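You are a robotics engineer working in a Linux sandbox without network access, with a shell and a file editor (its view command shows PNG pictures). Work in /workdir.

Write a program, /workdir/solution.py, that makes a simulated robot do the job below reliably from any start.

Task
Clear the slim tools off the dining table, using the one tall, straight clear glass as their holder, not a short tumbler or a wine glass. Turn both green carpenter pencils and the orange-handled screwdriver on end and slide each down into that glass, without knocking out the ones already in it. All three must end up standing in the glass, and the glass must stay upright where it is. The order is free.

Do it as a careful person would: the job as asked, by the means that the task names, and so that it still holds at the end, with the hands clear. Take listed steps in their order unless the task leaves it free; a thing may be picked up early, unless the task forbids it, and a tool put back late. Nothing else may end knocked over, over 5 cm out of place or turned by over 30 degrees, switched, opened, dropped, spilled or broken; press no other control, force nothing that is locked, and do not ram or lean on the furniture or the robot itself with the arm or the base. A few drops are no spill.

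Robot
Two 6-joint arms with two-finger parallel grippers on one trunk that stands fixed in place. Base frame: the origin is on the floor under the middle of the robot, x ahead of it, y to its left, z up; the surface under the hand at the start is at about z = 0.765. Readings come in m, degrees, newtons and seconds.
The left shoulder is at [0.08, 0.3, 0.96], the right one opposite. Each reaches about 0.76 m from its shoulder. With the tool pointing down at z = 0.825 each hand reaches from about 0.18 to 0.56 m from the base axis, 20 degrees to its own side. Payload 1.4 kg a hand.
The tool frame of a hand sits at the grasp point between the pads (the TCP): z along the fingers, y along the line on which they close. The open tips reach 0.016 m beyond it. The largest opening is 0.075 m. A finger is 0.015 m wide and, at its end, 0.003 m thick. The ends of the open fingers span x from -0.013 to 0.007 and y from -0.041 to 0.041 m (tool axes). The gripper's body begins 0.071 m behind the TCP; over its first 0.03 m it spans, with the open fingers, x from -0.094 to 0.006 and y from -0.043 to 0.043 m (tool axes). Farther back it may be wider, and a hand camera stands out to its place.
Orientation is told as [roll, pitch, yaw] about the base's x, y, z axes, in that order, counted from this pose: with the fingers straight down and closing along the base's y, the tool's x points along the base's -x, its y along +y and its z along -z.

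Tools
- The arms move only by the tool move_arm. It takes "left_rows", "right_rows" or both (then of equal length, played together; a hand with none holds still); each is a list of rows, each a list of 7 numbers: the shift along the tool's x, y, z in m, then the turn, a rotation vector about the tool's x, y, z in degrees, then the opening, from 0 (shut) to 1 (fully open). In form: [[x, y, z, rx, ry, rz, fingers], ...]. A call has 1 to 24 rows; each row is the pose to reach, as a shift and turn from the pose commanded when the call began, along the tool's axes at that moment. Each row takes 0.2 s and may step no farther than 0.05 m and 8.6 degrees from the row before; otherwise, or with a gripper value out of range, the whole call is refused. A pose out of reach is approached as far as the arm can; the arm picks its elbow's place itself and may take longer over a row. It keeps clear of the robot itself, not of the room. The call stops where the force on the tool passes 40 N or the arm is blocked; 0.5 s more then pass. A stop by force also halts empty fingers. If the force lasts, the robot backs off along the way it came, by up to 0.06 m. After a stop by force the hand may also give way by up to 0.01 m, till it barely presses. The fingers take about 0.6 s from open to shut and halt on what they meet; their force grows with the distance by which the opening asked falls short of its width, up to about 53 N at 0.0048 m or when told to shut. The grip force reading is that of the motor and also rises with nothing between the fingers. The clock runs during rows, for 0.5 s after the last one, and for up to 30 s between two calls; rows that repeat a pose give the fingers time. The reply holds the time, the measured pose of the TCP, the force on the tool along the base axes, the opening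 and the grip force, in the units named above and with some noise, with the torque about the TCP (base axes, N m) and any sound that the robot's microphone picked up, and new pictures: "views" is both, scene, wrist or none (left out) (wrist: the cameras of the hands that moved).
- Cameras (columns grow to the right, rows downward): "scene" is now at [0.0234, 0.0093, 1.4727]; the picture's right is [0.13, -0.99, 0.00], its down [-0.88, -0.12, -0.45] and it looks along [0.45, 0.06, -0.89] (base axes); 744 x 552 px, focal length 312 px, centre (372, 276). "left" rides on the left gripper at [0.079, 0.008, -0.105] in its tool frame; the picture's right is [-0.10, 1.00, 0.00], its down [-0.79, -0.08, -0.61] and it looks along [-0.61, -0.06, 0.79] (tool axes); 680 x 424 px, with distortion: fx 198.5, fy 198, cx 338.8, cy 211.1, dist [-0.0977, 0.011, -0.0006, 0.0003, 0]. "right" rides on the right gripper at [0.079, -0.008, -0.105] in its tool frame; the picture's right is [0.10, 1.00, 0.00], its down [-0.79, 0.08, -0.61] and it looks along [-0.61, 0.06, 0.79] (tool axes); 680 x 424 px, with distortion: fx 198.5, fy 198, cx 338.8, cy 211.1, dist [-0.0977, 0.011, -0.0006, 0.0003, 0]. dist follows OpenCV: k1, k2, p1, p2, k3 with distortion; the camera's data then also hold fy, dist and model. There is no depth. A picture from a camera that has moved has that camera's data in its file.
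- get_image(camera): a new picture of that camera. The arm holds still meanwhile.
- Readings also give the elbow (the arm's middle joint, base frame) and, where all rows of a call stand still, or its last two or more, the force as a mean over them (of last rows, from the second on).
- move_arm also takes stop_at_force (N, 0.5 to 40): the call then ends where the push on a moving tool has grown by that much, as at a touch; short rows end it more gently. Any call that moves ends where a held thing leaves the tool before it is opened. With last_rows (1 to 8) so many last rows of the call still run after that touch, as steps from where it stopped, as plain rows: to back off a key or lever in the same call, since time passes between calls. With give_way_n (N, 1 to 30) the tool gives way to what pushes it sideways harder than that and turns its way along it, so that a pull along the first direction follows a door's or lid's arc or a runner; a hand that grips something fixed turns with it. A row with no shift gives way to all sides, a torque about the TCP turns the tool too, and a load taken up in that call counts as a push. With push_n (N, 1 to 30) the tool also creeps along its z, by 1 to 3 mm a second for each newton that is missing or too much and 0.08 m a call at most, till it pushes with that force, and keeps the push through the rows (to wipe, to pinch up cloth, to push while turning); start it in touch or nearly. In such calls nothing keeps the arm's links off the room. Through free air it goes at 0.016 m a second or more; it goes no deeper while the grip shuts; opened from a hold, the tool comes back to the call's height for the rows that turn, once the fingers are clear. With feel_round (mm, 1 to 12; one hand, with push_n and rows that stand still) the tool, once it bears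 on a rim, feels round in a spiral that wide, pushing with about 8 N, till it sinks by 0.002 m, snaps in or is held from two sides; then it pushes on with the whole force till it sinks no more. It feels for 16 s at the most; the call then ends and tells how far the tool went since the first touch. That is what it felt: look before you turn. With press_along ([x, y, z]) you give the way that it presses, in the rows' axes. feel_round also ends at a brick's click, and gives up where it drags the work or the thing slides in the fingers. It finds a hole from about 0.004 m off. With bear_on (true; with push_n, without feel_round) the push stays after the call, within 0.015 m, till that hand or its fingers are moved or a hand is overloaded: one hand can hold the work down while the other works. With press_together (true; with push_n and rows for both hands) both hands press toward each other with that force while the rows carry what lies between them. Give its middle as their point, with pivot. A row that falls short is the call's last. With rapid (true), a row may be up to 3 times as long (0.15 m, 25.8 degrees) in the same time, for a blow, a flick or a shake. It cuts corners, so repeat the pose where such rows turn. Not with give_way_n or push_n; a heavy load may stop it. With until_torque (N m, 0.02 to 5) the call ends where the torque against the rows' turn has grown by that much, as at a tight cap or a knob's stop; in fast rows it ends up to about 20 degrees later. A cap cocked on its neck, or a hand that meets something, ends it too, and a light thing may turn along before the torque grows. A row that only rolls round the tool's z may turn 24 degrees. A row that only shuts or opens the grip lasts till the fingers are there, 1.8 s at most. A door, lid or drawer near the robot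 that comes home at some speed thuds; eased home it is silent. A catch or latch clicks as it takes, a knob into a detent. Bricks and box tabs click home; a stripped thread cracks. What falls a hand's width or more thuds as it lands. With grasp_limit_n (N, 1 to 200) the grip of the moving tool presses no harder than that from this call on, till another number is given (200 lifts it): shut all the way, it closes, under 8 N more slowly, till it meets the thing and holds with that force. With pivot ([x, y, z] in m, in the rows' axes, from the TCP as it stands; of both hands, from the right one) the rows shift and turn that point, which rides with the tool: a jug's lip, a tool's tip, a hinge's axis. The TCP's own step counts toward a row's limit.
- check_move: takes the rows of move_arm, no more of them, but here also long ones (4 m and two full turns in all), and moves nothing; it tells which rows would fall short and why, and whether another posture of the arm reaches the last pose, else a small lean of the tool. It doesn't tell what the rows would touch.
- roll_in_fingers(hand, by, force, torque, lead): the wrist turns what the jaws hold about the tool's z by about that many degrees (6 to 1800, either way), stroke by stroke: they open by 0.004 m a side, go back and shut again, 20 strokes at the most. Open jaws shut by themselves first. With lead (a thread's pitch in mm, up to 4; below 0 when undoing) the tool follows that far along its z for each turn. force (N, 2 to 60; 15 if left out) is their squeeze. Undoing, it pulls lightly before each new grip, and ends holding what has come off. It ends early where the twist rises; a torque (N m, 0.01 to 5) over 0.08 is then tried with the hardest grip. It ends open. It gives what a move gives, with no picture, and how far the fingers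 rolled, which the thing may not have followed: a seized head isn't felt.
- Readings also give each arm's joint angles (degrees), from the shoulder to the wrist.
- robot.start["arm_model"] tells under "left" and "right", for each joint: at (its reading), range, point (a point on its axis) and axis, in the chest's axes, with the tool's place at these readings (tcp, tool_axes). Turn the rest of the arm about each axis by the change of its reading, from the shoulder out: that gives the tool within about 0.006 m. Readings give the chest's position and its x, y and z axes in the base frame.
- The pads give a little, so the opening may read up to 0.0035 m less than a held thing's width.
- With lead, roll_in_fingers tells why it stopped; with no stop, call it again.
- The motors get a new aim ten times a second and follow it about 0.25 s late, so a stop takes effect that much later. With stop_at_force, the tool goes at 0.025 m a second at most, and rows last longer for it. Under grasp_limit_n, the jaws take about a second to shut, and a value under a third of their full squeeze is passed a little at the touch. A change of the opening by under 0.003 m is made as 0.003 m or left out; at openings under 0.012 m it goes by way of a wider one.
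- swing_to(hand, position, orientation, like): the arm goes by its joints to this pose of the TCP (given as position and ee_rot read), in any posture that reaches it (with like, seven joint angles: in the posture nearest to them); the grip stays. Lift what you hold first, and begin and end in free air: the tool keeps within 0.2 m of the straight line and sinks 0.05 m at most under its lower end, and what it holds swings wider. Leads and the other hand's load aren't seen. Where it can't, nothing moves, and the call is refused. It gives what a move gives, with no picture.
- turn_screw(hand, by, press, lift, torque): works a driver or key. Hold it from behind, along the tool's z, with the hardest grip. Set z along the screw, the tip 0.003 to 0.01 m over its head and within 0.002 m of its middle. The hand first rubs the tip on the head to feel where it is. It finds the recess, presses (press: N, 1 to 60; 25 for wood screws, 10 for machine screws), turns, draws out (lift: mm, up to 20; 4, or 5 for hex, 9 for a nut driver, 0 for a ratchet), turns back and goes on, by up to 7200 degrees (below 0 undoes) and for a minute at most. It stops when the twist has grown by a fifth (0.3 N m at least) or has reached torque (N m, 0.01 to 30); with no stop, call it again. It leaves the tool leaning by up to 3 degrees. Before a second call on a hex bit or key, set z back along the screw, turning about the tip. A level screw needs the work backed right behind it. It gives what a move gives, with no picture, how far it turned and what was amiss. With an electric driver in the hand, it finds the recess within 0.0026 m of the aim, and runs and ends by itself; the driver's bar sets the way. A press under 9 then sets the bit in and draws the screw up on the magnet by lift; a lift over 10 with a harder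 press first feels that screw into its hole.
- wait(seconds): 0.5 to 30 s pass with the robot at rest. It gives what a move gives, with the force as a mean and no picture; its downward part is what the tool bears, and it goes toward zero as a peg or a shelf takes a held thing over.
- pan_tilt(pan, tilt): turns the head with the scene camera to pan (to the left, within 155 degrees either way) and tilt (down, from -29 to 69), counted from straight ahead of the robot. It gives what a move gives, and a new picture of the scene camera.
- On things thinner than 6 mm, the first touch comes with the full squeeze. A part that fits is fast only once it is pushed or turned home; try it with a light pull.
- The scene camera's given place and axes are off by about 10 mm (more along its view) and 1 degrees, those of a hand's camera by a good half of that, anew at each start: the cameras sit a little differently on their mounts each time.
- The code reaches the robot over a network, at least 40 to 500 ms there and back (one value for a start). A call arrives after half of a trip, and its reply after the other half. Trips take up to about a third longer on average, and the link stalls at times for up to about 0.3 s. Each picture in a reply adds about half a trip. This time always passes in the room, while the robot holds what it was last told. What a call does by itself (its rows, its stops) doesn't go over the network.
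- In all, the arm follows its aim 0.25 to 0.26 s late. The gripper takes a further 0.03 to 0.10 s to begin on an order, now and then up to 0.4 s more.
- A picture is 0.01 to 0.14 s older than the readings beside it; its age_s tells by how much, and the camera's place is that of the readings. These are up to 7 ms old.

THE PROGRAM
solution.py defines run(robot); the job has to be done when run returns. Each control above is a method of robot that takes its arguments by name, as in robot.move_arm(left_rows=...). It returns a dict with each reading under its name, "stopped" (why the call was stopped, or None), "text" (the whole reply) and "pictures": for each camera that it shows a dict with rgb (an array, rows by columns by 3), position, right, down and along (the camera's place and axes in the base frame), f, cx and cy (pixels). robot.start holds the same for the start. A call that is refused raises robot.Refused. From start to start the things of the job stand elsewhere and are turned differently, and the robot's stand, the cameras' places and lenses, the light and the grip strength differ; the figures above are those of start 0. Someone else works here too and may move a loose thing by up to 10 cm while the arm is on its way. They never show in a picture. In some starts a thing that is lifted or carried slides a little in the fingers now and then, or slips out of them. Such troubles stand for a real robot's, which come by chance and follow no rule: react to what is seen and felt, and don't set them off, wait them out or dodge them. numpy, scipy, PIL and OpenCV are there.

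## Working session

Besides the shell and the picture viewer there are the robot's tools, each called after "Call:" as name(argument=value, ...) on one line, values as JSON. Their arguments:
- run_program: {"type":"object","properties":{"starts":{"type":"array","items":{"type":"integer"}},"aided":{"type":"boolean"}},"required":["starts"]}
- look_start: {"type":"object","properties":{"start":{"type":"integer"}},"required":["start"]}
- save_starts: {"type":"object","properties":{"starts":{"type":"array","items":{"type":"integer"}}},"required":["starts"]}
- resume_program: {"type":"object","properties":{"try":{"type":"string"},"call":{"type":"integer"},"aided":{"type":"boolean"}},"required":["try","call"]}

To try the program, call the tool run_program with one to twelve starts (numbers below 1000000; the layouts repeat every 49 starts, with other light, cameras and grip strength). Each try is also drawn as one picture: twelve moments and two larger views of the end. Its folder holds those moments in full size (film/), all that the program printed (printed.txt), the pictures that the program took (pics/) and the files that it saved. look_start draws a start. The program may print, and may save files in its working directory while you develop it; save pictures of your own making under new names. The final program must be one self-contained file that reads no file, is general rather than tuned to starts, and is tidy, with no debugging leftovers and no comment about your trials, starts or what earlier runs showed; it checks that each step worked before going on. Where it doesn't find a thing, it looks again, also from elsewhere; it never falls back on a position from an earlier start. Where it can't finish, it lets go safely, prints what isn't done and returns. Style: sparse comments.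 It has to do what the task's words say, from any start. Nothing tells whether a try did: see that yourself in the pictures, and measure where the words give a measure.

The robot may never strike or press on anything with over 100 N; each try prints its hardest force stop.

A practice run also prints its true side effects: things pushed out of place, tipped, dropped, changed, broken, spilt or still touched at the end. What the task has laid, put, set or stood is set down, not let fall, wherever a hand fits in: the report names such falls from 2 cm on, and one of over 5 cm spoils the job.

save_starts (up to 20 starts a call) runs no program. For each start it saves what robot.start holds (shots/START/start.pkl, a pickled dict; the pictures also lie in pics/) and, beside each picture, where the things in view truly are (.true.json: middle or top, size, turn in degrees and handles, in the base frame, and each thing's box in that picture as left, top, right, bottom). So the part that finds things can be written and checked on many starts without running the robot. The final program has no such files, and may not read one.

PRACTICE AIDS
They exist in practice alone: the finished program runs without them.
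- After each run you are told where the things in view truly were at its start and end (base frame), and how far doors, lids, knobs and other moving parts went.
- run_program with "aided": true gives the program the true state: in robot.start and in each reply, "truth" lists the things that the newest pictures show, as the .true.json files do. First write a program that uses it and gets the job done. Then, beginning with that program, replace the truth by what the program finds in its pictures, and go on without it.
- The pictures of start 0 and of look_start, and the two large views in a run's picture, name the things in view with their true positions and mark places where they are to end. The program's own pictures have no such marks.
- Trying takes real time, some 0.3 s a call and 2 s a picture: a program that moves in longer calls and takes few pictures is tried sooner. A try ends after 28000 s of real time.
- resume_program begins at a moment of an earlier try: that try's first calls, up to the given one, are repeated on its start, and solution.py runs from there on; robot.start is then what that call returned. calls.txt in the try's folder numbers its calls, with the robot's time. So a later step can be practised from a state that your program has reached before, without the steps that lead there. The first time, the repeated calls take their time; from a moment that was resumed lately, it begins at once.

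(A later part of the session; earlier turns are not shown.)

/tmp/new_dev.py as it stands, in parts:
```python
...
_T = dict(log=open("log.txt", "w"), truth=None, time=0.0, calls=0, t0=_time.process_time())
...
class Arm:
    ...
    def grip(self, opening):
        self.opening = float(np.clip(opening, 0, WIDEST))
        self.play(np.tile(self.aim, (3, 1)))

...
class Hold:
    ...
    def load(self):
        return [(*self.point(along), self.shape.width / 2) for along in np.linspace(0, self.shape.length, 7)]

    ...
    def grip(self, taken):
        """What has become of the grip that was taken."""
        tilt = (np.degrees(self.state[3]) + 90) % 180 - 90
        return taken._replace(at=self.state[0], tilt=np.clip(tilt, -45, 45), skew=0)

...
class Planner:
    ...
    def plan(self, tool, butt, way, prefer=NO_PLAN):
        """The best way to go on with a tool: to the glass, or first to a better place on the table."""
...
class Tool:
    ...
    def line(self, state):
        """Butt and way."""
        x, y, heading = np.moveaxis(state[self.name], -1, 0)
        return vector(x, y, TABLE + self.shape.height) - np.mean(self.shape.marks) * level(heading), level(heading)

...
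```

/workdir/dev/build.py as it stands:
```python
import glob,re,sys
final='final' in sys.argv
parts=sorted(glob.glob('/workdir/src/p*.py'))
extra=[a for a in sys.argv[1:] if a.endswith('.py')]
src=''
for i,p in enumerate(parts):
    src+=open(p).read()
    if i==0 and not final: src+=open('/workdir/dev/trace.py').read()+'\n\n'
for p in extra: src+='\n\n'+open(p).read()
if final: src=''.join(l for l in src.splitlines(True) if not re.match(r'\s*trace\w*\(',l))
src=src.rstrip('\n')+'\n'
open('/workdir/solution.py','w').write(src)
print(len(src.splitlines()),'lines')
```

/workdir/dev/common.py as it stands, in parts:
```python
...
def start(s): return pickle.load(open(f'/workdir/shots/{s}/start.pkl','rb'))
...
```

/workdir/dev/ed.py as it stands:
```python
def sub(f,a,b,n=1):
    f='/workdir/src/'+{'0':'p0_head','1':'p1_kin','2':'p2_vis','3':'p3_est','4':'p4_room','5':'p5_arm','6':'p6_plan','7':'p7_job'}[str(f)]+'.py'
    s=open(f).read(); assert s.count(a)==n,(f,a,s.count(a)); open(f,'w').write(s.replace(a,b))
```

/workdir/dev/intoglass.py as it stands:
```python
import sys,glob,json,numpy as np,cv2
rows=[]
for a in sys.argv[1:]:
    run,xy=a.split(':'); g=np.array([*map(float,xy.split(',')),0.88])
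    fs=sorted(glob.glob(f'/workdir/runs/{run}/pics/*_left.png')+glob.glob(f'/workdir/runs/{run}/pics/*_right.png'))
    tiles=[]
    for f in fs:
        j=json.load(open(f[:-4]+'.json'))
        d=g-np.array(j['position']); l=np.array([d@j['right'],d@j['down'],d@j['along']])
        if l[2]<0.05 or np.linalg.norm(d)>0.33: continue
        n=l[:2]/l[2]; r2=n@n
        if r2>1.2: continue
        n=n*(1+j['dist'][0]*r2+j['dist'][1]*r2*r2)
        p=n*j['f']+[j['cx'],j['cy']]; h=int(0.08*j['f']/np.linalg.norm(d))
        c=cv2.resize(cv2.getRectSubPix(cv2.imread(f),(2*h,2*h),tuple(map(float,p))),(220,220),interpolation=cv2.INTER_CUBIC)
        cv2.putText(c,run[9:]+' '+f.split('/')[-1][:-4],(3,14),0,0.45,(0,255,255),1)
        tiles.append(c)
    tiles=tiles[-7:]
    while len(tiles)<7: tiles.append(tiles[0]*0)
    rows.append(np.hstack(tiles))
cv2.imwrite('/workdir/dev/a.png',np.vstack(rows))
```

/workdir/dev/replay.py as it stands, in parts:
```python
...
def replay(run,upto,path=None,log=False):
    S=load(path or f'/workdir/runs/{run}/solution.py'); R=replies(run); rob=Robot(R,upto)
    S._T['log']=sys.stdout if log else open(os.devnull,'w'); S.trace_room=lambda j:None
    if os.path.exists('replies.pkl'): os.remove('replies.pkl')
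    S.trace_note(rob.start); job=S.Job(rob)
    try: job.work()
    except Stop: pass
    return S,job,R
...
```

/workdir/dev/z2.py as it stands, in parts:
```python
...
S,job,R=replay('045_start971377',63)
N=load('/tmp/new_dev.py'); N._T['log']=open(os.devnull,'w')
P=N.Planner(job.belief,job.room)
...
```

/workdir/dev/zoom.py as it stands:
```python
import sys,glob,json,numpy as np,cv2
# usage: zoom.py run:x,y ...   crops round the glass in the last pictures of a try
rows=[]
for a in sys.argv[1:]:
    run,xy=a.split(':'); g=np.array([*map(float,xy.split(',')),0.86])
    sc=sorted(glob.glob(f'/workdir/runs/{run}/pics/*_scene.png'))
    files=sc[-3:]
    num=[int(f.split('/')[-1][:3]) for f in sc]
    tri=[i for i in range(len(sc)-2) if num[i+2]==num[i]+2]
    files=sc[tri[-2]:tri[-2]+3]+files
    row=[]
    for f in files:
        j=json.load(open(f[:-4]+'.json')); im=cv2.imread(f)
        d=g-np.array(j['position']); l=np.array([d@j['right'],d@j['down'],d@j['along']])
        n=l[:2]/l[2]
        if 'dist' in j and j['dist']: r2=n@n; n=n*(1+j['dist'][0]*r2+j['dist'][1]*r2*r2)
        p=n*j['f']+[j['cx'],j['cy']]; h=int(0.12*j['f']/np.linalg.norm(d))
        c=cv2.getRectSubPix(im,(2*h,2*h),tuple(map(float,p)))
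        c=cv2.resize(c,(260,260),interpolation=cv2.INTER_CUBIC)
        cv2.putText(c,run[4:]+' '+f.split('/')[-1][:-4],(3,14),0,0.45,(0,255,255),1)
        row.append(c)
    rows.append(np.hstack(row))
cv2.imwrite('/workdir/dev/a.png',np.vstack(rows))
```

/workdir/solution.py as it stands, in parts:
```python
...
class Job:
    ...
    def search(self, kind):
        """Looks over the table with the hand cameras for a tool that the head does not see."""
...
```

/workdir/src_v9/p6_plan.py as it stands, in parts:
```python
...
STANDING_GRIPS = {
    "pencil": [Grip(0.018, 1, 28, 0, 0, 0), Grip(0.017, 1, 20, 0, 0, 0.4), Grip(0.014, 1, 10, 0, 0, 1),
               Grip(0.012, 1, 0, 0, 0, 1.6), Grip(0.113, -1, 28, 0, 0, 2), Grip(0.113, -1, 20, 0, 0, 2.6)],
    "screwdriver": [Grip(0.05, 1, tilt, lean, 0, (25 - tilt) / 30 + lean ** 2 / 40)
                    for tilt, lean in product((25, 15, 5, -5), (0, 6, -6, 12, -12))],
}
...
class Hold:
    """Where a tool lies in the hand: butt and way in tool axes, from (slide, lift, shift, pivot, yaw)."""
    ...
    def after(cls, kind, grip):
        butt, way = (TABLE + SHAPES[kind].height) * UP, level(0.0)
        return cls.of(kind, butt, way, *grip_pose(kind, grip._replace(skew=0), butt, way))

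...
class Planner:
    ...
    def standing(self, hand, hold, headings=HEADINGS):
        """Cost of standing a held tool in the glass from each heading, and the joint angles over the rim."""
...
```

```bash
cd /workdir/dev; cat > z3.py <<'E'
from replay import *
import time
S,job,R=replay('049_start231218',20)
P=job.planner
rng=np.random.default_rng(0)
print(job.room.glass)
for kind in S.SHAPES:
  for hand in S.SIDE:
    for g in S.STANDING_GRIPS[kind]:
        if g.lean: continue
        h=S.Hold.after(kind,g); c=P.standing(hand,h)[0].min()
        pert=[np.isfinite(P.standing(hand,S.Hold(kind,h.state+rng.normal(size=5)*[0.003,0.004,0,0.08,0]))[0]).any() for _ in range(30)]
        print(kind,hand,g.at,g.side,g.tilt,round(float(c),2),'share ok',round(np.mean(pert),2),h.state.round(3))
E
OMP_NUM_THREADS=1 timeout 200 python3 z3.py; grep -n "def inverse" -A42 ../src/p1*.py | head -80; cd ..; OMP_NUM_THREADS=1 python3 dev/zoom.py 049_start231218:0.703,-0.019
```

```text
[ 0.704  -0.0318  0.    ]
pencil left 0.018 1 28 inf share ok 0.0 [0.014 0.006 0.    0.489 0.   ]
pencil left 0.017 1 20 inf share ok 0.1 [0.014 0.006 0.    0.349 0.   ]
pencil left 0.014 1 10 1.05 share ok 0.73 [0.013 0.005 0.    0.175 0.   ]
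pencil left 0.012 1 0 0.66 share ok 1.0 [0.012 0.005 0.    0.    0.   ]
pencil left 0.113 -1 28 inf share ok 0.0 [ 0.117 -0.006  0.    -2.653  0.   ]
pencil left 0.113 -1 20 inf share ok 0.1 [ 0.116 -0.006  0.    -2.793  0.   ]
pencil right 0.018 1 28 inf share ok 0.07 [0.014 0.006 0.    0.489 0.   ]
pencil right 0.017 1 20 6.17 share ok 0.3 [0.014 0.006 0.    0.349 0.   ]
pencil right 0.014 1 10 0.45 share ok 1.0 [0.013 0.005 0.    0.175 0.   ]
pencil right 0.012 1 0 0.6 share ok 1.0 [0.012 0.005 0.    0.    0.   ]
pencil right 0.113 -1 28 inf share ok 0.1 [ 0.117 -0.006  0.    -2.653  0.   ]
pencil right 0.113 -1 20 2.22 share ok 0.73 [ 0.116 -0.006  0.    -2.793  0.   ]
screwdriver left 0.05 1 25 inf share ok 0.0 [ 0.047 -0.006  0.     0.436  0.   ]
screwdriver left 0.05 1 15 inf share ok 0.1 [ 0.048 -0.006  0.     0.262  0.   ]
screwdriver left 0.05 1 5 3.65 share ok 0.53 [ 0.049 -0.007  0.     0.087  0.   ]
screwdriver left 0.05 1 -5 0.36 share ok 1.0 [ 0.051 -0.007  0.    -0.087  0.   ]
screwdriver right 0.05 1 25 inf share ok 0.0 [ 0.047 -0.006  0.     0.436  0.   ]
screwdriver right 0.05 1 15 inf share ok 0.4 [ 0.048 -0.006  0.     0.262  0.   ]
screwdriver right 0.05 1 5 0.17 share ok 0.9 [ 0.049 -0.007  0.     0.087  0.   ]
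screwdriver right 0.05 1 -5 0.31 share ok 1.0 [ 0.051 -0.007  0.    -0.087  0.   ]
54:def inverse(hand, place, axes):
55-    """Joint angles for a tool pose, and their slack to the nearest limit (below 0: out of reach)."""
56-    wrist = place - CRANK * axes[..., 0] - HAND * axes[..., 2] - mount(hand)
57-    swing = np.arctan2(wrist[..., 1], wrist[..., 0])
58-    rest = turn(2, -swing) @ axes @ TOOL_AXES.T
59-    pitch = np.arctan2(-rest[..., 2, 0], rest[..., 0, 0])
60-    x = np.hypot(wrist[..., 0], wrist[..., 1]) - 0.02 - WRIST * np.cos(pitch)
61-    z = wrist[..., 2] + WRIST * np.sin(pitch)
62-    fore = np.linalg.norm(FORE)
63-    cosine = np.clip((x * x + z * z - UPPER ** 2 - fore ** 2) / (2 * UPPER * fore), -1, 1)
64-    bend = np.arccos(cosine)
65-    shoulder = np.arctan2(x, z) - np.arctan2(fore * np.sin(bend), UPPER + fore * cosine)
66-    elbow = bend - np.arctan2(FORE[0], FORE[2])
67-    q = vector(swing, shoulder, elbow, (pitch - shoulder - elbow + np.pi) % (2 * np.pi) - np.pi,
68-               np.arcsin(np.clip(rest[..., 1, 0], -1, 1)), np.arctan2(-rest[..., 1, 2], rest[..., 1, 1]))
69-    return q, np.minimum(np.minimum(q - LOWEST, HIGHEST - q).min(-1), (bend - 0.15) / 2)
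70-
71-
72-def gravity(hand, q):
73-    """Torque of the arm's weight on each joint."""
74-    frames = chain(hand, q)
75-    torque = np.zeros(np.shape(q))
76-    for k, (mass, centre) in enumerate(MASSES):
77-        point = frames[k][0] + frames[k][1] @ centre
78-        for j in range(k + 1):
79-            place, axes = frames[j]
80-            torque[..., j + 1] += dot(np.cross(point - place, -9.81 * mass * UP), axes[..., LINKS[j][0]])
81-    return torque
82-
83-
84-def balls(hand, q, width, load=()):
85-    """Centres and radii of balls over the links, then the fingers, then the load."""
86-    frames = chain(hand, q)
87-    fingers = FINGER_BALLS + (0, width / 2, 0, 0)
88-    groups = list(LINK_BALLS.items()) + [(5, fingers), (5, fingers * (1, -1, 1, 1)), (5, load)]
89-    groups = [(frames[k], np.reshape(group, (-1, 4))) for k, group in groups]
90-    centres = [place[..., None, :] + group[:, :3] @ np.swapaxes(axes, -1, -2) for (place, axes), group in groups]
91-    return np.concatenate(centres, -2), np.concatenate([group[:, 3] for _, group in groups])
92-
93-
94-def hand_axes(ahead, above, tilt):
95-    """Tool axes with the camera's side toward ahead and the fingers tilted toward it from straight down."""
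96-    cos, sin = np.cos(tilt)[..., None], np.sin(tilt)[..., None]
```

View /workdir/dev/a.png

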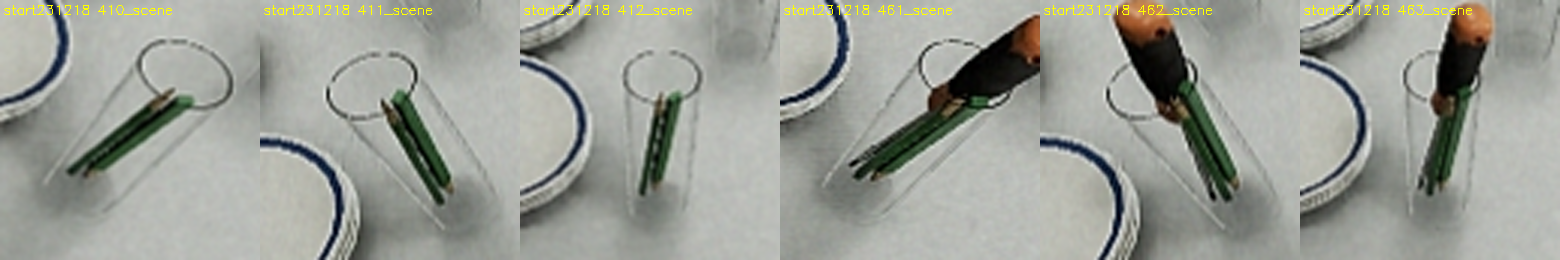

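```bash
cd /workdir/dev; cat > e2.py <<'E'
from ed import sub
sub(6, """                if np.isfinite(standing).any():
                    cost, high =""", """                if np.isfinite(standing).any():
                    # The glass should stay within reach if the tool swings a little in the fingers.
                    swung = Hold.after(kind, grip._replace(tilt=grip.tilt + 10))
                    standing += 1.5 * np.isinf(self.standing(hand, swung)[0]).all()
                    cost, high =""")
sub(7, "for _ in range(45):", "for _ in range(75):")
E
python3 e2.py && cd .. && python3 dev/build.py && cp solution.py /tmp/new_dev.py && cp dev/final_047.py solution.py && cd dev && cat > z4.py <<'E'
from replay import *
import time
S,job,R=replay('049_start231218',20)
N=load('/tmp/new_dev.py'); N._T['log']=open(os.devnull,'w')
P=N.Planner(job.belief,job.room)
for t in job.tools:
    t0=time.time(); a=job.planner.plan(t,*t.line(job.belief)); t1=time.time(); b=P.plan(t,*t.line(job.belief))
    print(t.name,round(a.cost,2),a.hand,a.grip[:3],bool(a.target),'->',round(b.cost,2),b.hand,b.grip[:3],bool(b.target),round(t1-t0,1),round(time.time()-t1,1))
job.room.rods={}
for g in [(0.703,-0.02),(0.58,0.09),(0.6,-0.17),(0.51,0.3),(0.46,-0.19),(0.45,-0.03),(0.32,0.24),(0.33,-0.21),(0.224,-0.233)]:
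    job.room.glass=np.array([*g,0.])
    out=[]
    for kind in N.SHAPES:
        for hand in N.SIDE:
            s=''
            for gr in N.STANDING_GRIPS[kind]:
                if gr.lean: continue
                a=np.isfinite(P.standing(hand,N.Hold.after(kind,gr))[0]).any()
                b=np.isfinite(P.standing(hand,N.Hold.after(kind,gr._replace(tilt=gr.tilt+10)))[0]).any()
                s+='.' if not a else 'O' if b else 'p'
            out.append(f'{kind[0]}{hand[0]} {s}')
    print(g,' | '.join(out))
E
OMP_NUM_THREADS=1 timeout 200 python3 z4.py
```

```text
1846 lines
pencil 1 5.0 right (0.065, 1, -35) True -> 5.67 right (0.065, 1, -35) True 2.4 2.3
pencil 2 4.75 right (0.065, 1, -20) True -> 5.51 right (0.065, 1, -20) True 2.2 2.4
screwdriver 3 4.03 left (0.055, -1, 0) True -> 4.03 left (0.055, -1, 0) True 5.6 6.3
(0.703, -0.02) pl ..pO.. | pr ..pO.p | sl ..pO | sr ..pO
(0.58, 0.09) pl OOOOOO | pr pOOOpO | sl OOOO | sr .pOO
(0.6, -0.17) pl ..pO.. | pr OOOOOO | sl ..pO | sr OOOO
(0.51, 0.3) pl OOOOOO | pr ...p.. | sl OOO. | sr ...p
(0.46, -0.19) pl pOOOpO | pr OOOOOO | sl pOOO | sr OOO.
(0.45, -0.03) pl OOOOOO | pr OOOOOO | sl OOOO | sr OOO.
(0.32, 0.24) pl OO..OO | pr OOOOOO | sl OO.. | sr pOOO
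(0.33, -0.21) pl OOOOOO | pr OOO.OO | sl OOOO | sr OO..
(0.224, -0.233) pl OOOOOO | pr ...... | sl OOOO | sr ....
```

```bash
cd /workdir; python3 dev/build.py final; awk 'length>120' solution.py; grep -n "trace\|truth\|open(" solution.py; python3 -m py_compile solution.py && cp solution.py dev/final_050.py && cp -r src src_v10; diff dev/final_047.py solution.py; python3 - <<'E'
import glob,re
tried={int(re.search(r'start(\d+)',d).group(1)) for d in glob.glob('/workdir/runs/*_start*')}
L=[650172, 437660, 533551, 500716, 405604, 416624, 285301, 209201, 378830, 49*7777+36, 49*8888+13, 49*9999+43]
print(L,[n%49 for n in L],[n for n in L if n in tried])
E
```

```text
1760 lines
995a996,998
>                     # The glass should stay within reach if the tool swings a little in the fingers.
>                     swung = Hold.after(kind, grip._replace(tilt=grip.tilt + 10))
>                     standing += 1.5 * np.isinf(self.standing(hand, swung)[0]).all()
1743c1746
<         for _ in range(45):
---
>         for _ in range(75):
[650172, 437660, 533551, 500716, 405604, 416624, 285301, 209201, 378830, 381109, 435525, 489994] [40, 41, 39, 34, 31, 26, 23, 20, 11, 36, 13, 43] []
```

Call:
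run_program(starts=[650172,437660,533551,500716,405604,416624,285301,209201,378830,381109,435525,489994])

```text
start 650172: the program ran to its end; ended at 488 s after 231 calls; force stops 0; side effects: none; picture: runs/050_start650172/film.png
truly, at the start (base frame, m): carpenter pencil middle [0.368, -0.321, 0.768], turned -103.0 degrees; tall glass middle [0.441, -0.063, 0.84], turned 125.0 degrees; carpenter pencil middle [0.346, -0.481, 0.768], turned 118.0 degrees; cross screwdriver middle [0.337, 0.076, 0.78], turned 83.0 degrees; vegetable oil bottle middle [0.6, -0.536, 0.905], turned 101.0 degrees; lid middle [0.6, -0.536, 1.036], turned 101.0 degrees; elderflower bottle middle [0.6, -0.624, 0.918], turned 109.0 degrees; lid middle [0.6, -0.624, 1.06], turned 109.0 degrees; blue-rimmed plate middle [0.785, 0.15, 0.786], turned 89.0 degrees; blue-rimmed plate middle [0.784, 0.15, 0.78], turned 91.0 degrees; blue-rimmed plate middle [0.784, 0.151, 0.773], turned 91.0 degrees; bottle tray middle [0.6, -0.67, 0.775], turned 90.0 degrees
truly, at the end (base frame, m): carpenter pencil middle [0.444, -0.052, 0.847], turned -121.0 degrees; tall glass middle [0.441, -0.063, 0.84], turned 125.0 degrees; carpenter pencil middle [0.449, -0.066, 0.846], turned -125.0 degrees; cross screwdriver middle [0.438, -0.071, 0.879], turned 129.0 degrees
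Setback: the left arm was stopped: stopped in row 5 (left hand): the held thing left the tool; the commanded pose is now the measured one
All three stand in the glass.

start 437660: the program ran to its end; ended at 372 s after 180 calls; force stops 0; side effects: none; picture: runs/050_start437660/film.png
truly, at the start (base frame, m): carpenter pencil middle [0.473, -0.243, 0.768], turned 96.0 degrees; tall glass middle [0.575, -0.171, 0.84], turned -153.0 degrees; carpenter pencil middle [0.407, -0.496, 0.768], turned -120.0 degrees; cross screwdriver middle [0.36, 0.101, 0.78], turned -81.0 degrees; vegetable oil bottle middle [0.6, -0.586, 0.905], turned 101.0 degrees; lid middle [0.6, -0.586, 1.036], turned 101.0 degrees; elderflower bottle middle [0.6, -0.674, 0.918], turned 109.0 degrees; blue-rimmed plate middle [0.785, 0.1, 0.786], turned 89.0 degrees; blue-rimmed plate middle [0.784, 0.1, 0.78], turned 91.0 degrees; blue-rimmed plate middle [0.784, 0.101, 0.773], turned 91.0 degrees
truly, at the end (base frame, m): carpenter pencil middle [0.578, -0.169, 0.847], turned -127.0 degrees; tall glass middle [0.576, -0.172, 0.84], turned -153.0 degrees; carpenter pencil middle [0.586, -0.169, 0.847], turned -150.0 degrees; cross screwdriver middle [0.569, -0.174, 0.876], turned -44.0 degrees
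All three stand in the glass.

start 533551: the program ran to its end; ended at 429 s after 205 calls; force stops 0; side effects: none; picture: runs/050_start533551/film.png
truly, at the start (base frame, m): carpenter pencil middle [0.435, -0.355, 0.768], turned -73.0 degrees; tall glass middle [0.412, -0.223, 0.84], turned -10.0 degrees; carpenter pencil middle [0.517, -0.445, 0.768], turned -113.0 degrees; cross screwdriver middle [0.359, -0.038, 0.78], turned 40.0 degrees; vegetable oil bottle middle [0.6, -0.586, 0.905], turned 101.0 degrees; elderflower bottle middle [0.6, -0.674, 0.918], turned 109.0 degrees; condiment bottle middle [0.6, -0.762, 0.885], turned 85.0 degrees; bottle tray middle [0.6, -0.72, 0.775], turned 90.0 degrees; lid middle [0.6, -0.586, 1.036], turned 101.0 degrees; blue-rimmed plate middle [0.785, 0.1, 0.786], turned 89.0 degrees; blue-rimmed plate middle [0.784, 0.1, 0.78], turned 91.0 degrees; blue-rimmed plate middle [0.784, 0.101, 0.773], turned 91.0 degrees
truly, at the end (base frame, m): carpenter pencil middle [0.412, -0.218, 0.847], turned -111.0 degrees; tall glass middle [0.412, -0.223, 0.84], turned -10.0 degrees; carpenter pencil middle [0.42, -0.213, 0.847], turned -122.0 degrees; cross screwdriver middle [0.404, -0.223, 0.877], turned -37.0 degrees
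All three stand in the glass.

start 500716: the program ran to its end; ended at 441 s after 176 calls; force stops 0; side effects: none; picture: runs/050_start500716/film.png
truly, at the start (base frame, m): carpenter pencil middle [0.407, -0.42, 0.768], turned -177.0 degrees; tall glass middle [0.505, -0.22, 0.84], turned -8.0 degrees; carpenter pencil middle [0.33, -0.562, 0.768], turned 35.0 degrees; cross screwdriver middle [0.328, 0.075, 0.78], turned -94.0 degrees; vegetable oil bottle middle [0.55, -0.586, 0.905], turned 101.0 degrees; elderflower bottle middle [0.55, -0.674, 0.918], turned 109.0 degrees; blue-rimmed plate middle [0.735, 0.1, 0.786], turned 89.0 degrees; blue-rimmed plate middle [0.734, 0.1, 0.78], turned 91.0 degrees; blue-rimmed plate middle [0.734, 0.101, 0.773], turned 91.0 degrees; lid middle [0.55, -0.674, 1.06], turned 109.0 degrees
truly, at the end (base frame, m): carpenter pencil middle [0.511, -0.217, 0.847], turned -133.0 degrees; tall glass middle [0.505, -0.22, 0.84], turned -8.0 degrees; carpenter pencil middle [0.513, -0.21, 0.847], turned -132.0 degrees; cross screwdriver middle [0.501, -0.222, 0.878], turned 126.0 degrees
All three stand in the glass.

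start 405604: the program ran to its end; ended at 583 s after 223 calls; force stops 0; side effects: none; picture: runs/050_start405604/film.png
truly, at the start (base frame, m): carpenter pencil middle [0.243, 0.098, 0.768], turned 76.0 degrees; tall glass middle [0.504, 0.187, 0.84], turned -110.0 degrees; carpenter pencil middle [0.255, -0.128, 0.768], turned 144.0 degrees; cross screwdriver middle [0.425, 0.495, 0.78], turned -6.0 degrees; vegetable oil bottle middle [0.55, -0.536, 0.905], turned 101.0 degrees; elderflower bottle middle [0.55, -0.624, 0.918], turned 109.0 degrees; blue-rimmed plate middle [0.735, 0.15, 0.786], turned 89.0 degrees; blue-rimmed plate middle [0.734, 0.15, 0.78], turned 91.0 degrees; blue-rimmed plate middle [0.734, 0.151, 0.773], turned 91.0 degrees; bottle tray middle [0.55, -0.67, 0.775], turned 90.0 degrees; condiment bottle middle [0.55, -0.712, 0.885], turned 85.0 degrees; wine glass middle [0.788, -0.517, 0.852], turned 93.0 degrees
truly, at the end (base frame, m): carpenter pencil middle [0.514, 0.184, 0.847], turned -30.0 degrees; tall glass middle [0.504, 0.187, 0.84], turned -110.0 degrees; carpenter pencil middle [0.504, 0.194, 0.846], turned -167.0 degrees; cross screwdriver middle [0.501, 0.184, 0.879], turned 168.0 degrees
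Setback: the pencil is no longer where it was
All three stand in the glass.

start 416624: the program ran to its end; ended at 737 s after 282 calls; force stops 0; side effects: none; picture: runs/050_start416624/film.png
truly, at the start (base frame, m): carpenter pencil middle [0.325, -0.17, 0.768], turned 171.0 degrees; tall glass middle [0.578, -0.059, 0.84], turned -179.0 degrees; carpenter pencil middle [0.418, -0.375, 0.768], turned 144.0 degrees; cross screwdriver middle [0.367, 0.058, 0.78], turned 2.0 degrees; vegetable oil bottle middle [0.6, -0.486, 0.905], turned 101.0 degrees; lid middle [0.6, -0.486, 1.036], turned 101.0 degrees; elderflower bottle middle [0.6, -0.574, 0.918], turned 109.0 degrees; lid middle [0.6, -0.574, 1.06], turned 109.0 degrees; bottle tray middle [0.6, -0.62, 0.775], turned 90.0 degrees; condiment bottle middle [0.6, -0.662, 0.885], turned 85.0 degrees; blue-rimmed plate middle [0.785, 0.2, 0.786], turned 89.0 degrees; blue-rimmed plate middle [0.784, 0.2, 0.78], turned 91.0 degrees; blue-rimmed plate middle [0.784, 0.201, 0.773], turned 91.0 degrees; lid middle [0.6, -0.662, 0.996], turned 85.0 degrees
truly, at the end (base frame, m): carpenter pencil middle [0.584, -0.051, 0.847], turned -118.0 degrees; tall glass middle [0.578, -0.059, 0.84], turned -179.0 degrees; cross screwdriver middle [0.577, -0.061, 0.878], turned 179.0 degrees
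Setback: the right arm was stopped: stopped in row 5 (right hand): the held thing left the tool; the commanded pose is now the measured one
Setback: the right arm was stopped: stopped in row 5 (right hand): the held thing left the tool; the commanded pose is now the measured one
All three stand in the glass.

start 285301: the program ran to its end; ended at 527 s after 230 calls; force stops 0; side effects: none; picture: runs/050_start285301/film.png
truly, at the start (base frame, m): carpenter pencil middle [0.369, -0.267, 0.768], turned 35.0 degrees; tall glass middle [0.519, -0.189, 0.84], turned 44.0 degrees; carpenter pencil middle [0.395, -0.384, 0.768], turned 0.0 degrees; cross screwdriver middle [0.41, 0.153, 0.78], turned 34.0 degrees; vegetable oil bottle middle [0.6, -0.586, 0.905], turned 101.0 degrees; lid middle [0.6, -0.586, 1.036], turned 101.0 degrees; elderflower bottle middle [0.6, -0.674, 0.918], turned 109.0 degrees; blue-rimmed plate middle [0.785, 0.1, 0.786], turned 89.0 degrees; blue-rimmed plate middle [0.784, 0.1, 0.78], turned 91.0 degrees; blue-rimmed plate middle [0.784, 0.101, 0.773], turned 91.0 degrees
truly, at the end (base frame, m): carpenter pencil middle [0.521, -0.195, 0.846], turned 155.0 degrees; tall glass middle [0.519, -0.189, 0.84], turned 44.0 degrees; carpenter pencil middle [0.529, -0.189, 0.847], turned -128.0 degrees; cross screwdriver middle [0.511, -0.19, 0.878], turned 121.0 degrees
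All three stand in the glass.

start 209201: the program ran to its end; ended at 371 s after 177 calls; force stops 0; side effects: none; picture: runs/050_start209201/film.png
truly, at the start (base frame, m): carpenter pencil middle [0.516, -0.239, 0.768], turned 120.0 degrees; tall glass middle [0.486, -0.085, 0.84], turned -154.0 degrees; carpenter pencil middle [0.38, -0.511, 0.768], turned -169.0 degrees; cross screwdriver middle [0.31, 0.048, 0.78], turned 69.0 degrees; vegetable oil bottle middle [0.6, -0.586, 0.905], turned 101.0 degrees; lid middle [0.6, -0.586, 1.036], turned 101.0 degrees; elderflower bottle middle [0.6, -0.674, 0.918], turned 109.0 degrees; blue-rimmed plate middle [0.785, 0.1, 0.786], turned 89.0 degrees; blue-rimmed plate middle [0.784, 0.1, 0.78], turned 91.0 degrees; blue-rimmed plate middle [0.784, 0.101, 0.773], turned 91.0 degrees
truly, at the end (base frame, m): carpenter pencil middle [0.489, -0.077, 0.847], turned -96.0 degrees; tall glass middle [0.486, -0.085, 0.84], turned -154.0 degrees; carpenter pencil middle [0.492, -0.087, 0.847], turned 34.0 degrees; cross screwdriver middle [0.479, -0.088, 0.879], turned 116.0 degrees
All three stand in the glass.

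start 378830: the program ran to its end; ended at 503 s after 214 calls; force stops 0; side effects: none; picture: runs/050_start378830/film.png
truly, at the start (base frame, m): carpenter pencil middle [0.426, -0.043, 0.768], turned -18.0 degrees; tall glass middle [0.497, 0.224, 0.84], turned 164.0 degrees; carpenter pencil middle [0.52, -0.166, 0.768], turned 85.0 degrees; cross screwdriver middle [0.429, 0.314, 0.78], turned -179.0 degrees; vegetable oil bottle middle [0.6, -0.586, 0.905], turned 101.0 degrees; elderflower bottle middle [0.6, -0.674, 0.918], turned 109.0 degrees; blue-rimmed plate middle [0.785, 0.1, 0.786], turned 89.0 degrees; blue-rimmed plate middle [0.784, 0.1, 0.78], turned 91.0 degrees
truly, at the end (base frame, m): carpenter pencil middle [0.485, 0.228, 0.847], turned -90.0 degrees; tall glass middle [0.497, 0.224, 0.84], turned 164.0 degrees; carpenter pencil middle [0.498, 0.233, 0.847], turned -81.0 degrees; cross screwdriver middle [0.49, 0.218, 0.877], turned -22.0 degrees
All three stand in the glass.

start 381109: the program ran to its end; ended at 672 s after 303 calls; force stops 0; side effects: none; picture: runs/050_start381109/film.png
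truly, at the start (base frame, m): carpenter pencil middle [0.552, -0.097, 0.768], turned 165.0 degrees; tall glass middle [0.703, -0.019, 0.84], turned -32.0 degrees; carpenter pencil middle [0.543, -0.401, 0.768], turned 114.0 degrees; cross screwdriver middle [0.498, 0.351, 0.78], turned -35.0 degrees; vegetable oil bottle middle [0.6, -0.536, 0.905], turned 101.0 degrees; lid middle [0.6, -0.536, 1.036], turned 101.0 degrees; elderflower bottle middle [0.6, -0.624, 0.918], turned 109.0 degrees; lid middle [0.6, -0.624, 1.06], turned 109.0 degrees; blue-rimmed plate middle [0.785, 0.15, 0.786], turned 89.0 degrees; blue-rimmed plate middle [0.784, 0.15, 0.78], turned 91.0 degrees; blue-rimmed plate middle [0.784, 0.151, 0.773], turned 91.0 degrees; bottle tray middle [0.6, -0.67, 0.775], turned 90.0 degrees
truly, at the end (base frame, m): carpenter pencil middle [0.703, -0.01, 0.847], turned -133.0 degrees; tall glass middle [0.703, -0.019, 0.84], turned -32.0 degrees; cross screwdriver middle [0.706, -0.022, 0.878], turned -123.0 degrees
Setback: the pencil did not slide down
Setback: the pencil is no longer where it was
All three stand in the glass.

start 435525: the program ran to its end; ended at 660 s after 257 calls; force stops 0; side effects: none; picture: runs/050_start435525/film.png
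truly, at the start (base frame, m): carpenter pencil middle [0.321, -0.239, 0.768], turned -7.0 degrees; tall glass middle [0.459, -0.191, 0.84], turned 176.0 degrees; carpenter pencil middle [0.361, -0.41, 0.768], turned -164.0 degrees; cross screwdriver middle [0.265, 0.177, 0.78], turned 130.0 degrees; vegetable oil bottle middle [0.55, -0.536, 0.905], turned 101.0 degrees; lid middle [0.55, -0.536, 1.036], turned 101.0 degrees; elderflower bottle middle [0.55, -0.624, 0.918], turned 109.0 degrees; blue-rimmed plate middle [0.735, 0.15, 0.786], turned 89.0 degrees; blue-rimmed plate middle [0.734, 0.15, 0.78], turned 91.0 degrees; blue-rimmed plate middle [0.734, 0.151, 0.773], turned 91.0 degrees; lid middle [0.55, -0.624, 1.06], turned 109.0 degrees; bottle tray middle [0.55, -0.67, 0.775], turned 90.0 degrees; condiment bottle middle [0.55, -0.712, 0.885], turned 85.0 degrees; wine glass middle [0.788, -0.517, 0.852], turned 93.0 degrees
truly, at the end (base frame, m): tall glass middle [0.459, -0.191, 0.84], turned 176.0 degrees; carpenter pencil middle [0.465, -0.183, 0.847], turned -126.0 degrees; cross screwdriver middle [0.449, -0.194, 0.879], turned -119.0 degrees
Setback: the right arm was stopped: stopped in row 5 (right hand): the held thing left the tool; the commanded pose is now the measured one
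Setback: the left arm was stopped: stopped in row 5 (left hand): the held thing left the tool; the commanded pose is now the measured one
All three stand in the glass.

start 489994: the program ran to its end; ended at 514 s after 216 calls; force stops 0; side effects: none; picture: runs/050_start489994/film.png
truly, at the start (base frame, m): carpenter pencil middle [0.451, -0.358, 0.768], turned 179.0 degrees; tall glass middle [0.597, -0.172, 0.84], turned 138.0 degrees; carpenter pencil middle [0.432, -0.427, 0.768], turned 172.0 degrees; cross screwdriver middle [0.467, 0.02, 0.78], turned -1.0 degrees; vegetable oil bottle middle [0.6, -0.536, 0.905], turned 101.0 degrees; lid middle [0.6, -0.536, 1.036], turned 101.0 degrees; elderflower bottle middle [0.6, -0.624, 0.918], turned 109.0 degrees; lid middle [0.6, -0.624, 1.06], turned 109.0 degrees; blue-rimmed plate middle [0.785, 0.15, 0.786], turned 89.0 degrees; blue-rimmed plate middle [0.784, 0.15, 0.78], turned 91.0 degrees; bottle tray middle [0.6, -0.67, 0.775], turned 90.0 degrees; blue-rimmed plate middle [0.784, 0.151, 0.773], turned 91.0 degrees
truly, at the end (base frame, m): tall glass middle [0.597, -0.172, 0.84], turned 138.0 degrees; carpenter pencil middle [0.593, -0.166, 0.847], turned -102.0 degrees; cross screwdriver middle [0.588, -0.181, 0.877], turned -47.0 degrees
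Setback: the pencil is no longer where it was
All three stand in the glass.
```

```bash
cd /workdir; A="050_start416624:0.578,-0.059 050_start381109:0.703,-0.019 050_start435525:0.459,-0.191 050_start489994:0.597,-0.172"; OMP_NUM_THREADS=1 python3 dev/zoom.py $A; cp dev/a.png dev/b.png; OMP_NUM_THREADS=1 python3 dev/intoglass.py $A; cmp solution.py dev/final_050.py && echo same
```

```text
same
```

View /workdir/dev/b.png

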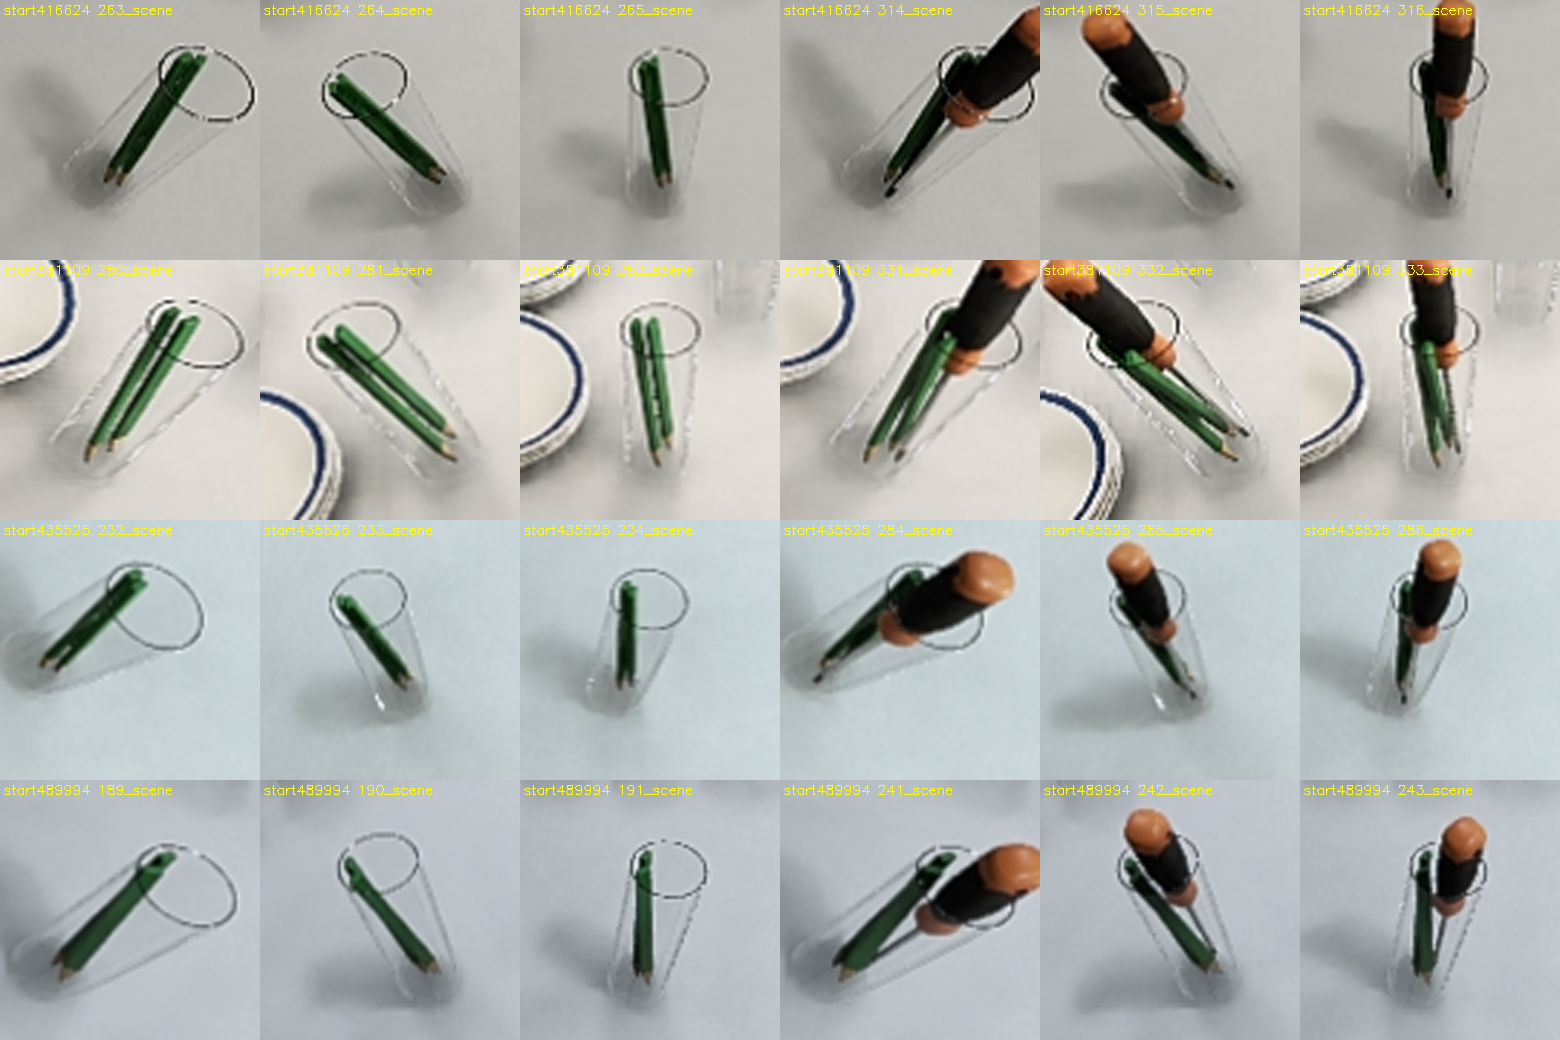

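View /workdir/dev/a.png

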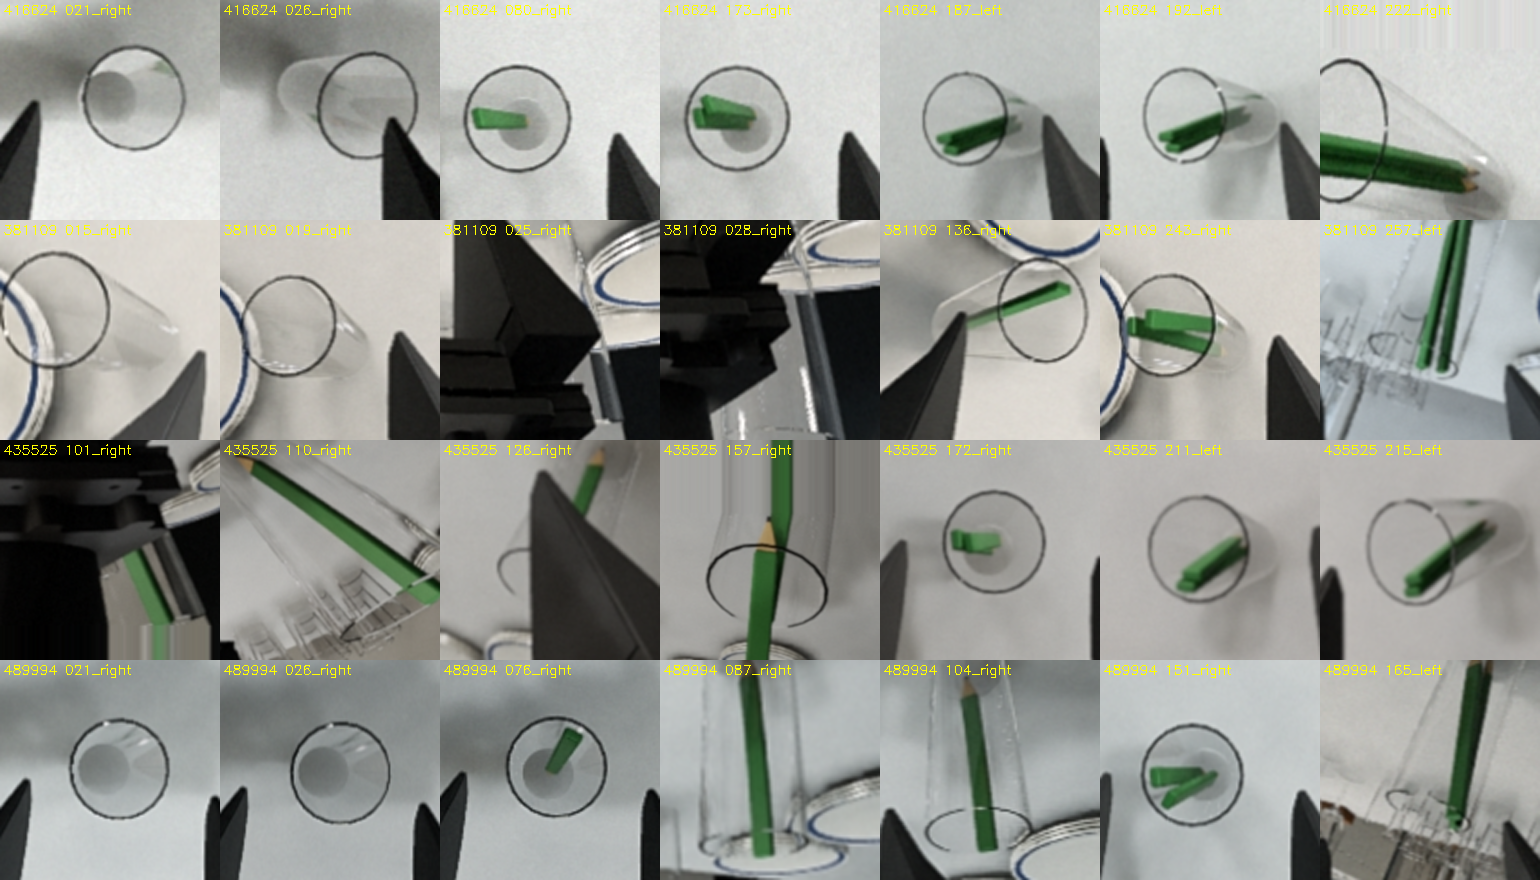

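```bash
cd /workdir; python3 - <<'E'
import glob,re
tried={int(re.search(r'start(\d+)',d).group(1)) for d in glob.glob('/workdir/runs/*_start*')}
L=[438115, 306066, 522649, 407549, 68376, 794214, 857525, 147324, 205441, 49*12345+1, 49*13579+28, 49*2468+42]
print(L,[n%49 for n in L],[n for n in L if n in tried])
E
```

```text
[438115, 306066, 522649, 407549, 68376, 794214, 857525, 147324, 205441, 604906, 665399, 120974] [6, 12, 15, 16, 21, 22, 25, 30, 33, 1, 28, 42] []
```

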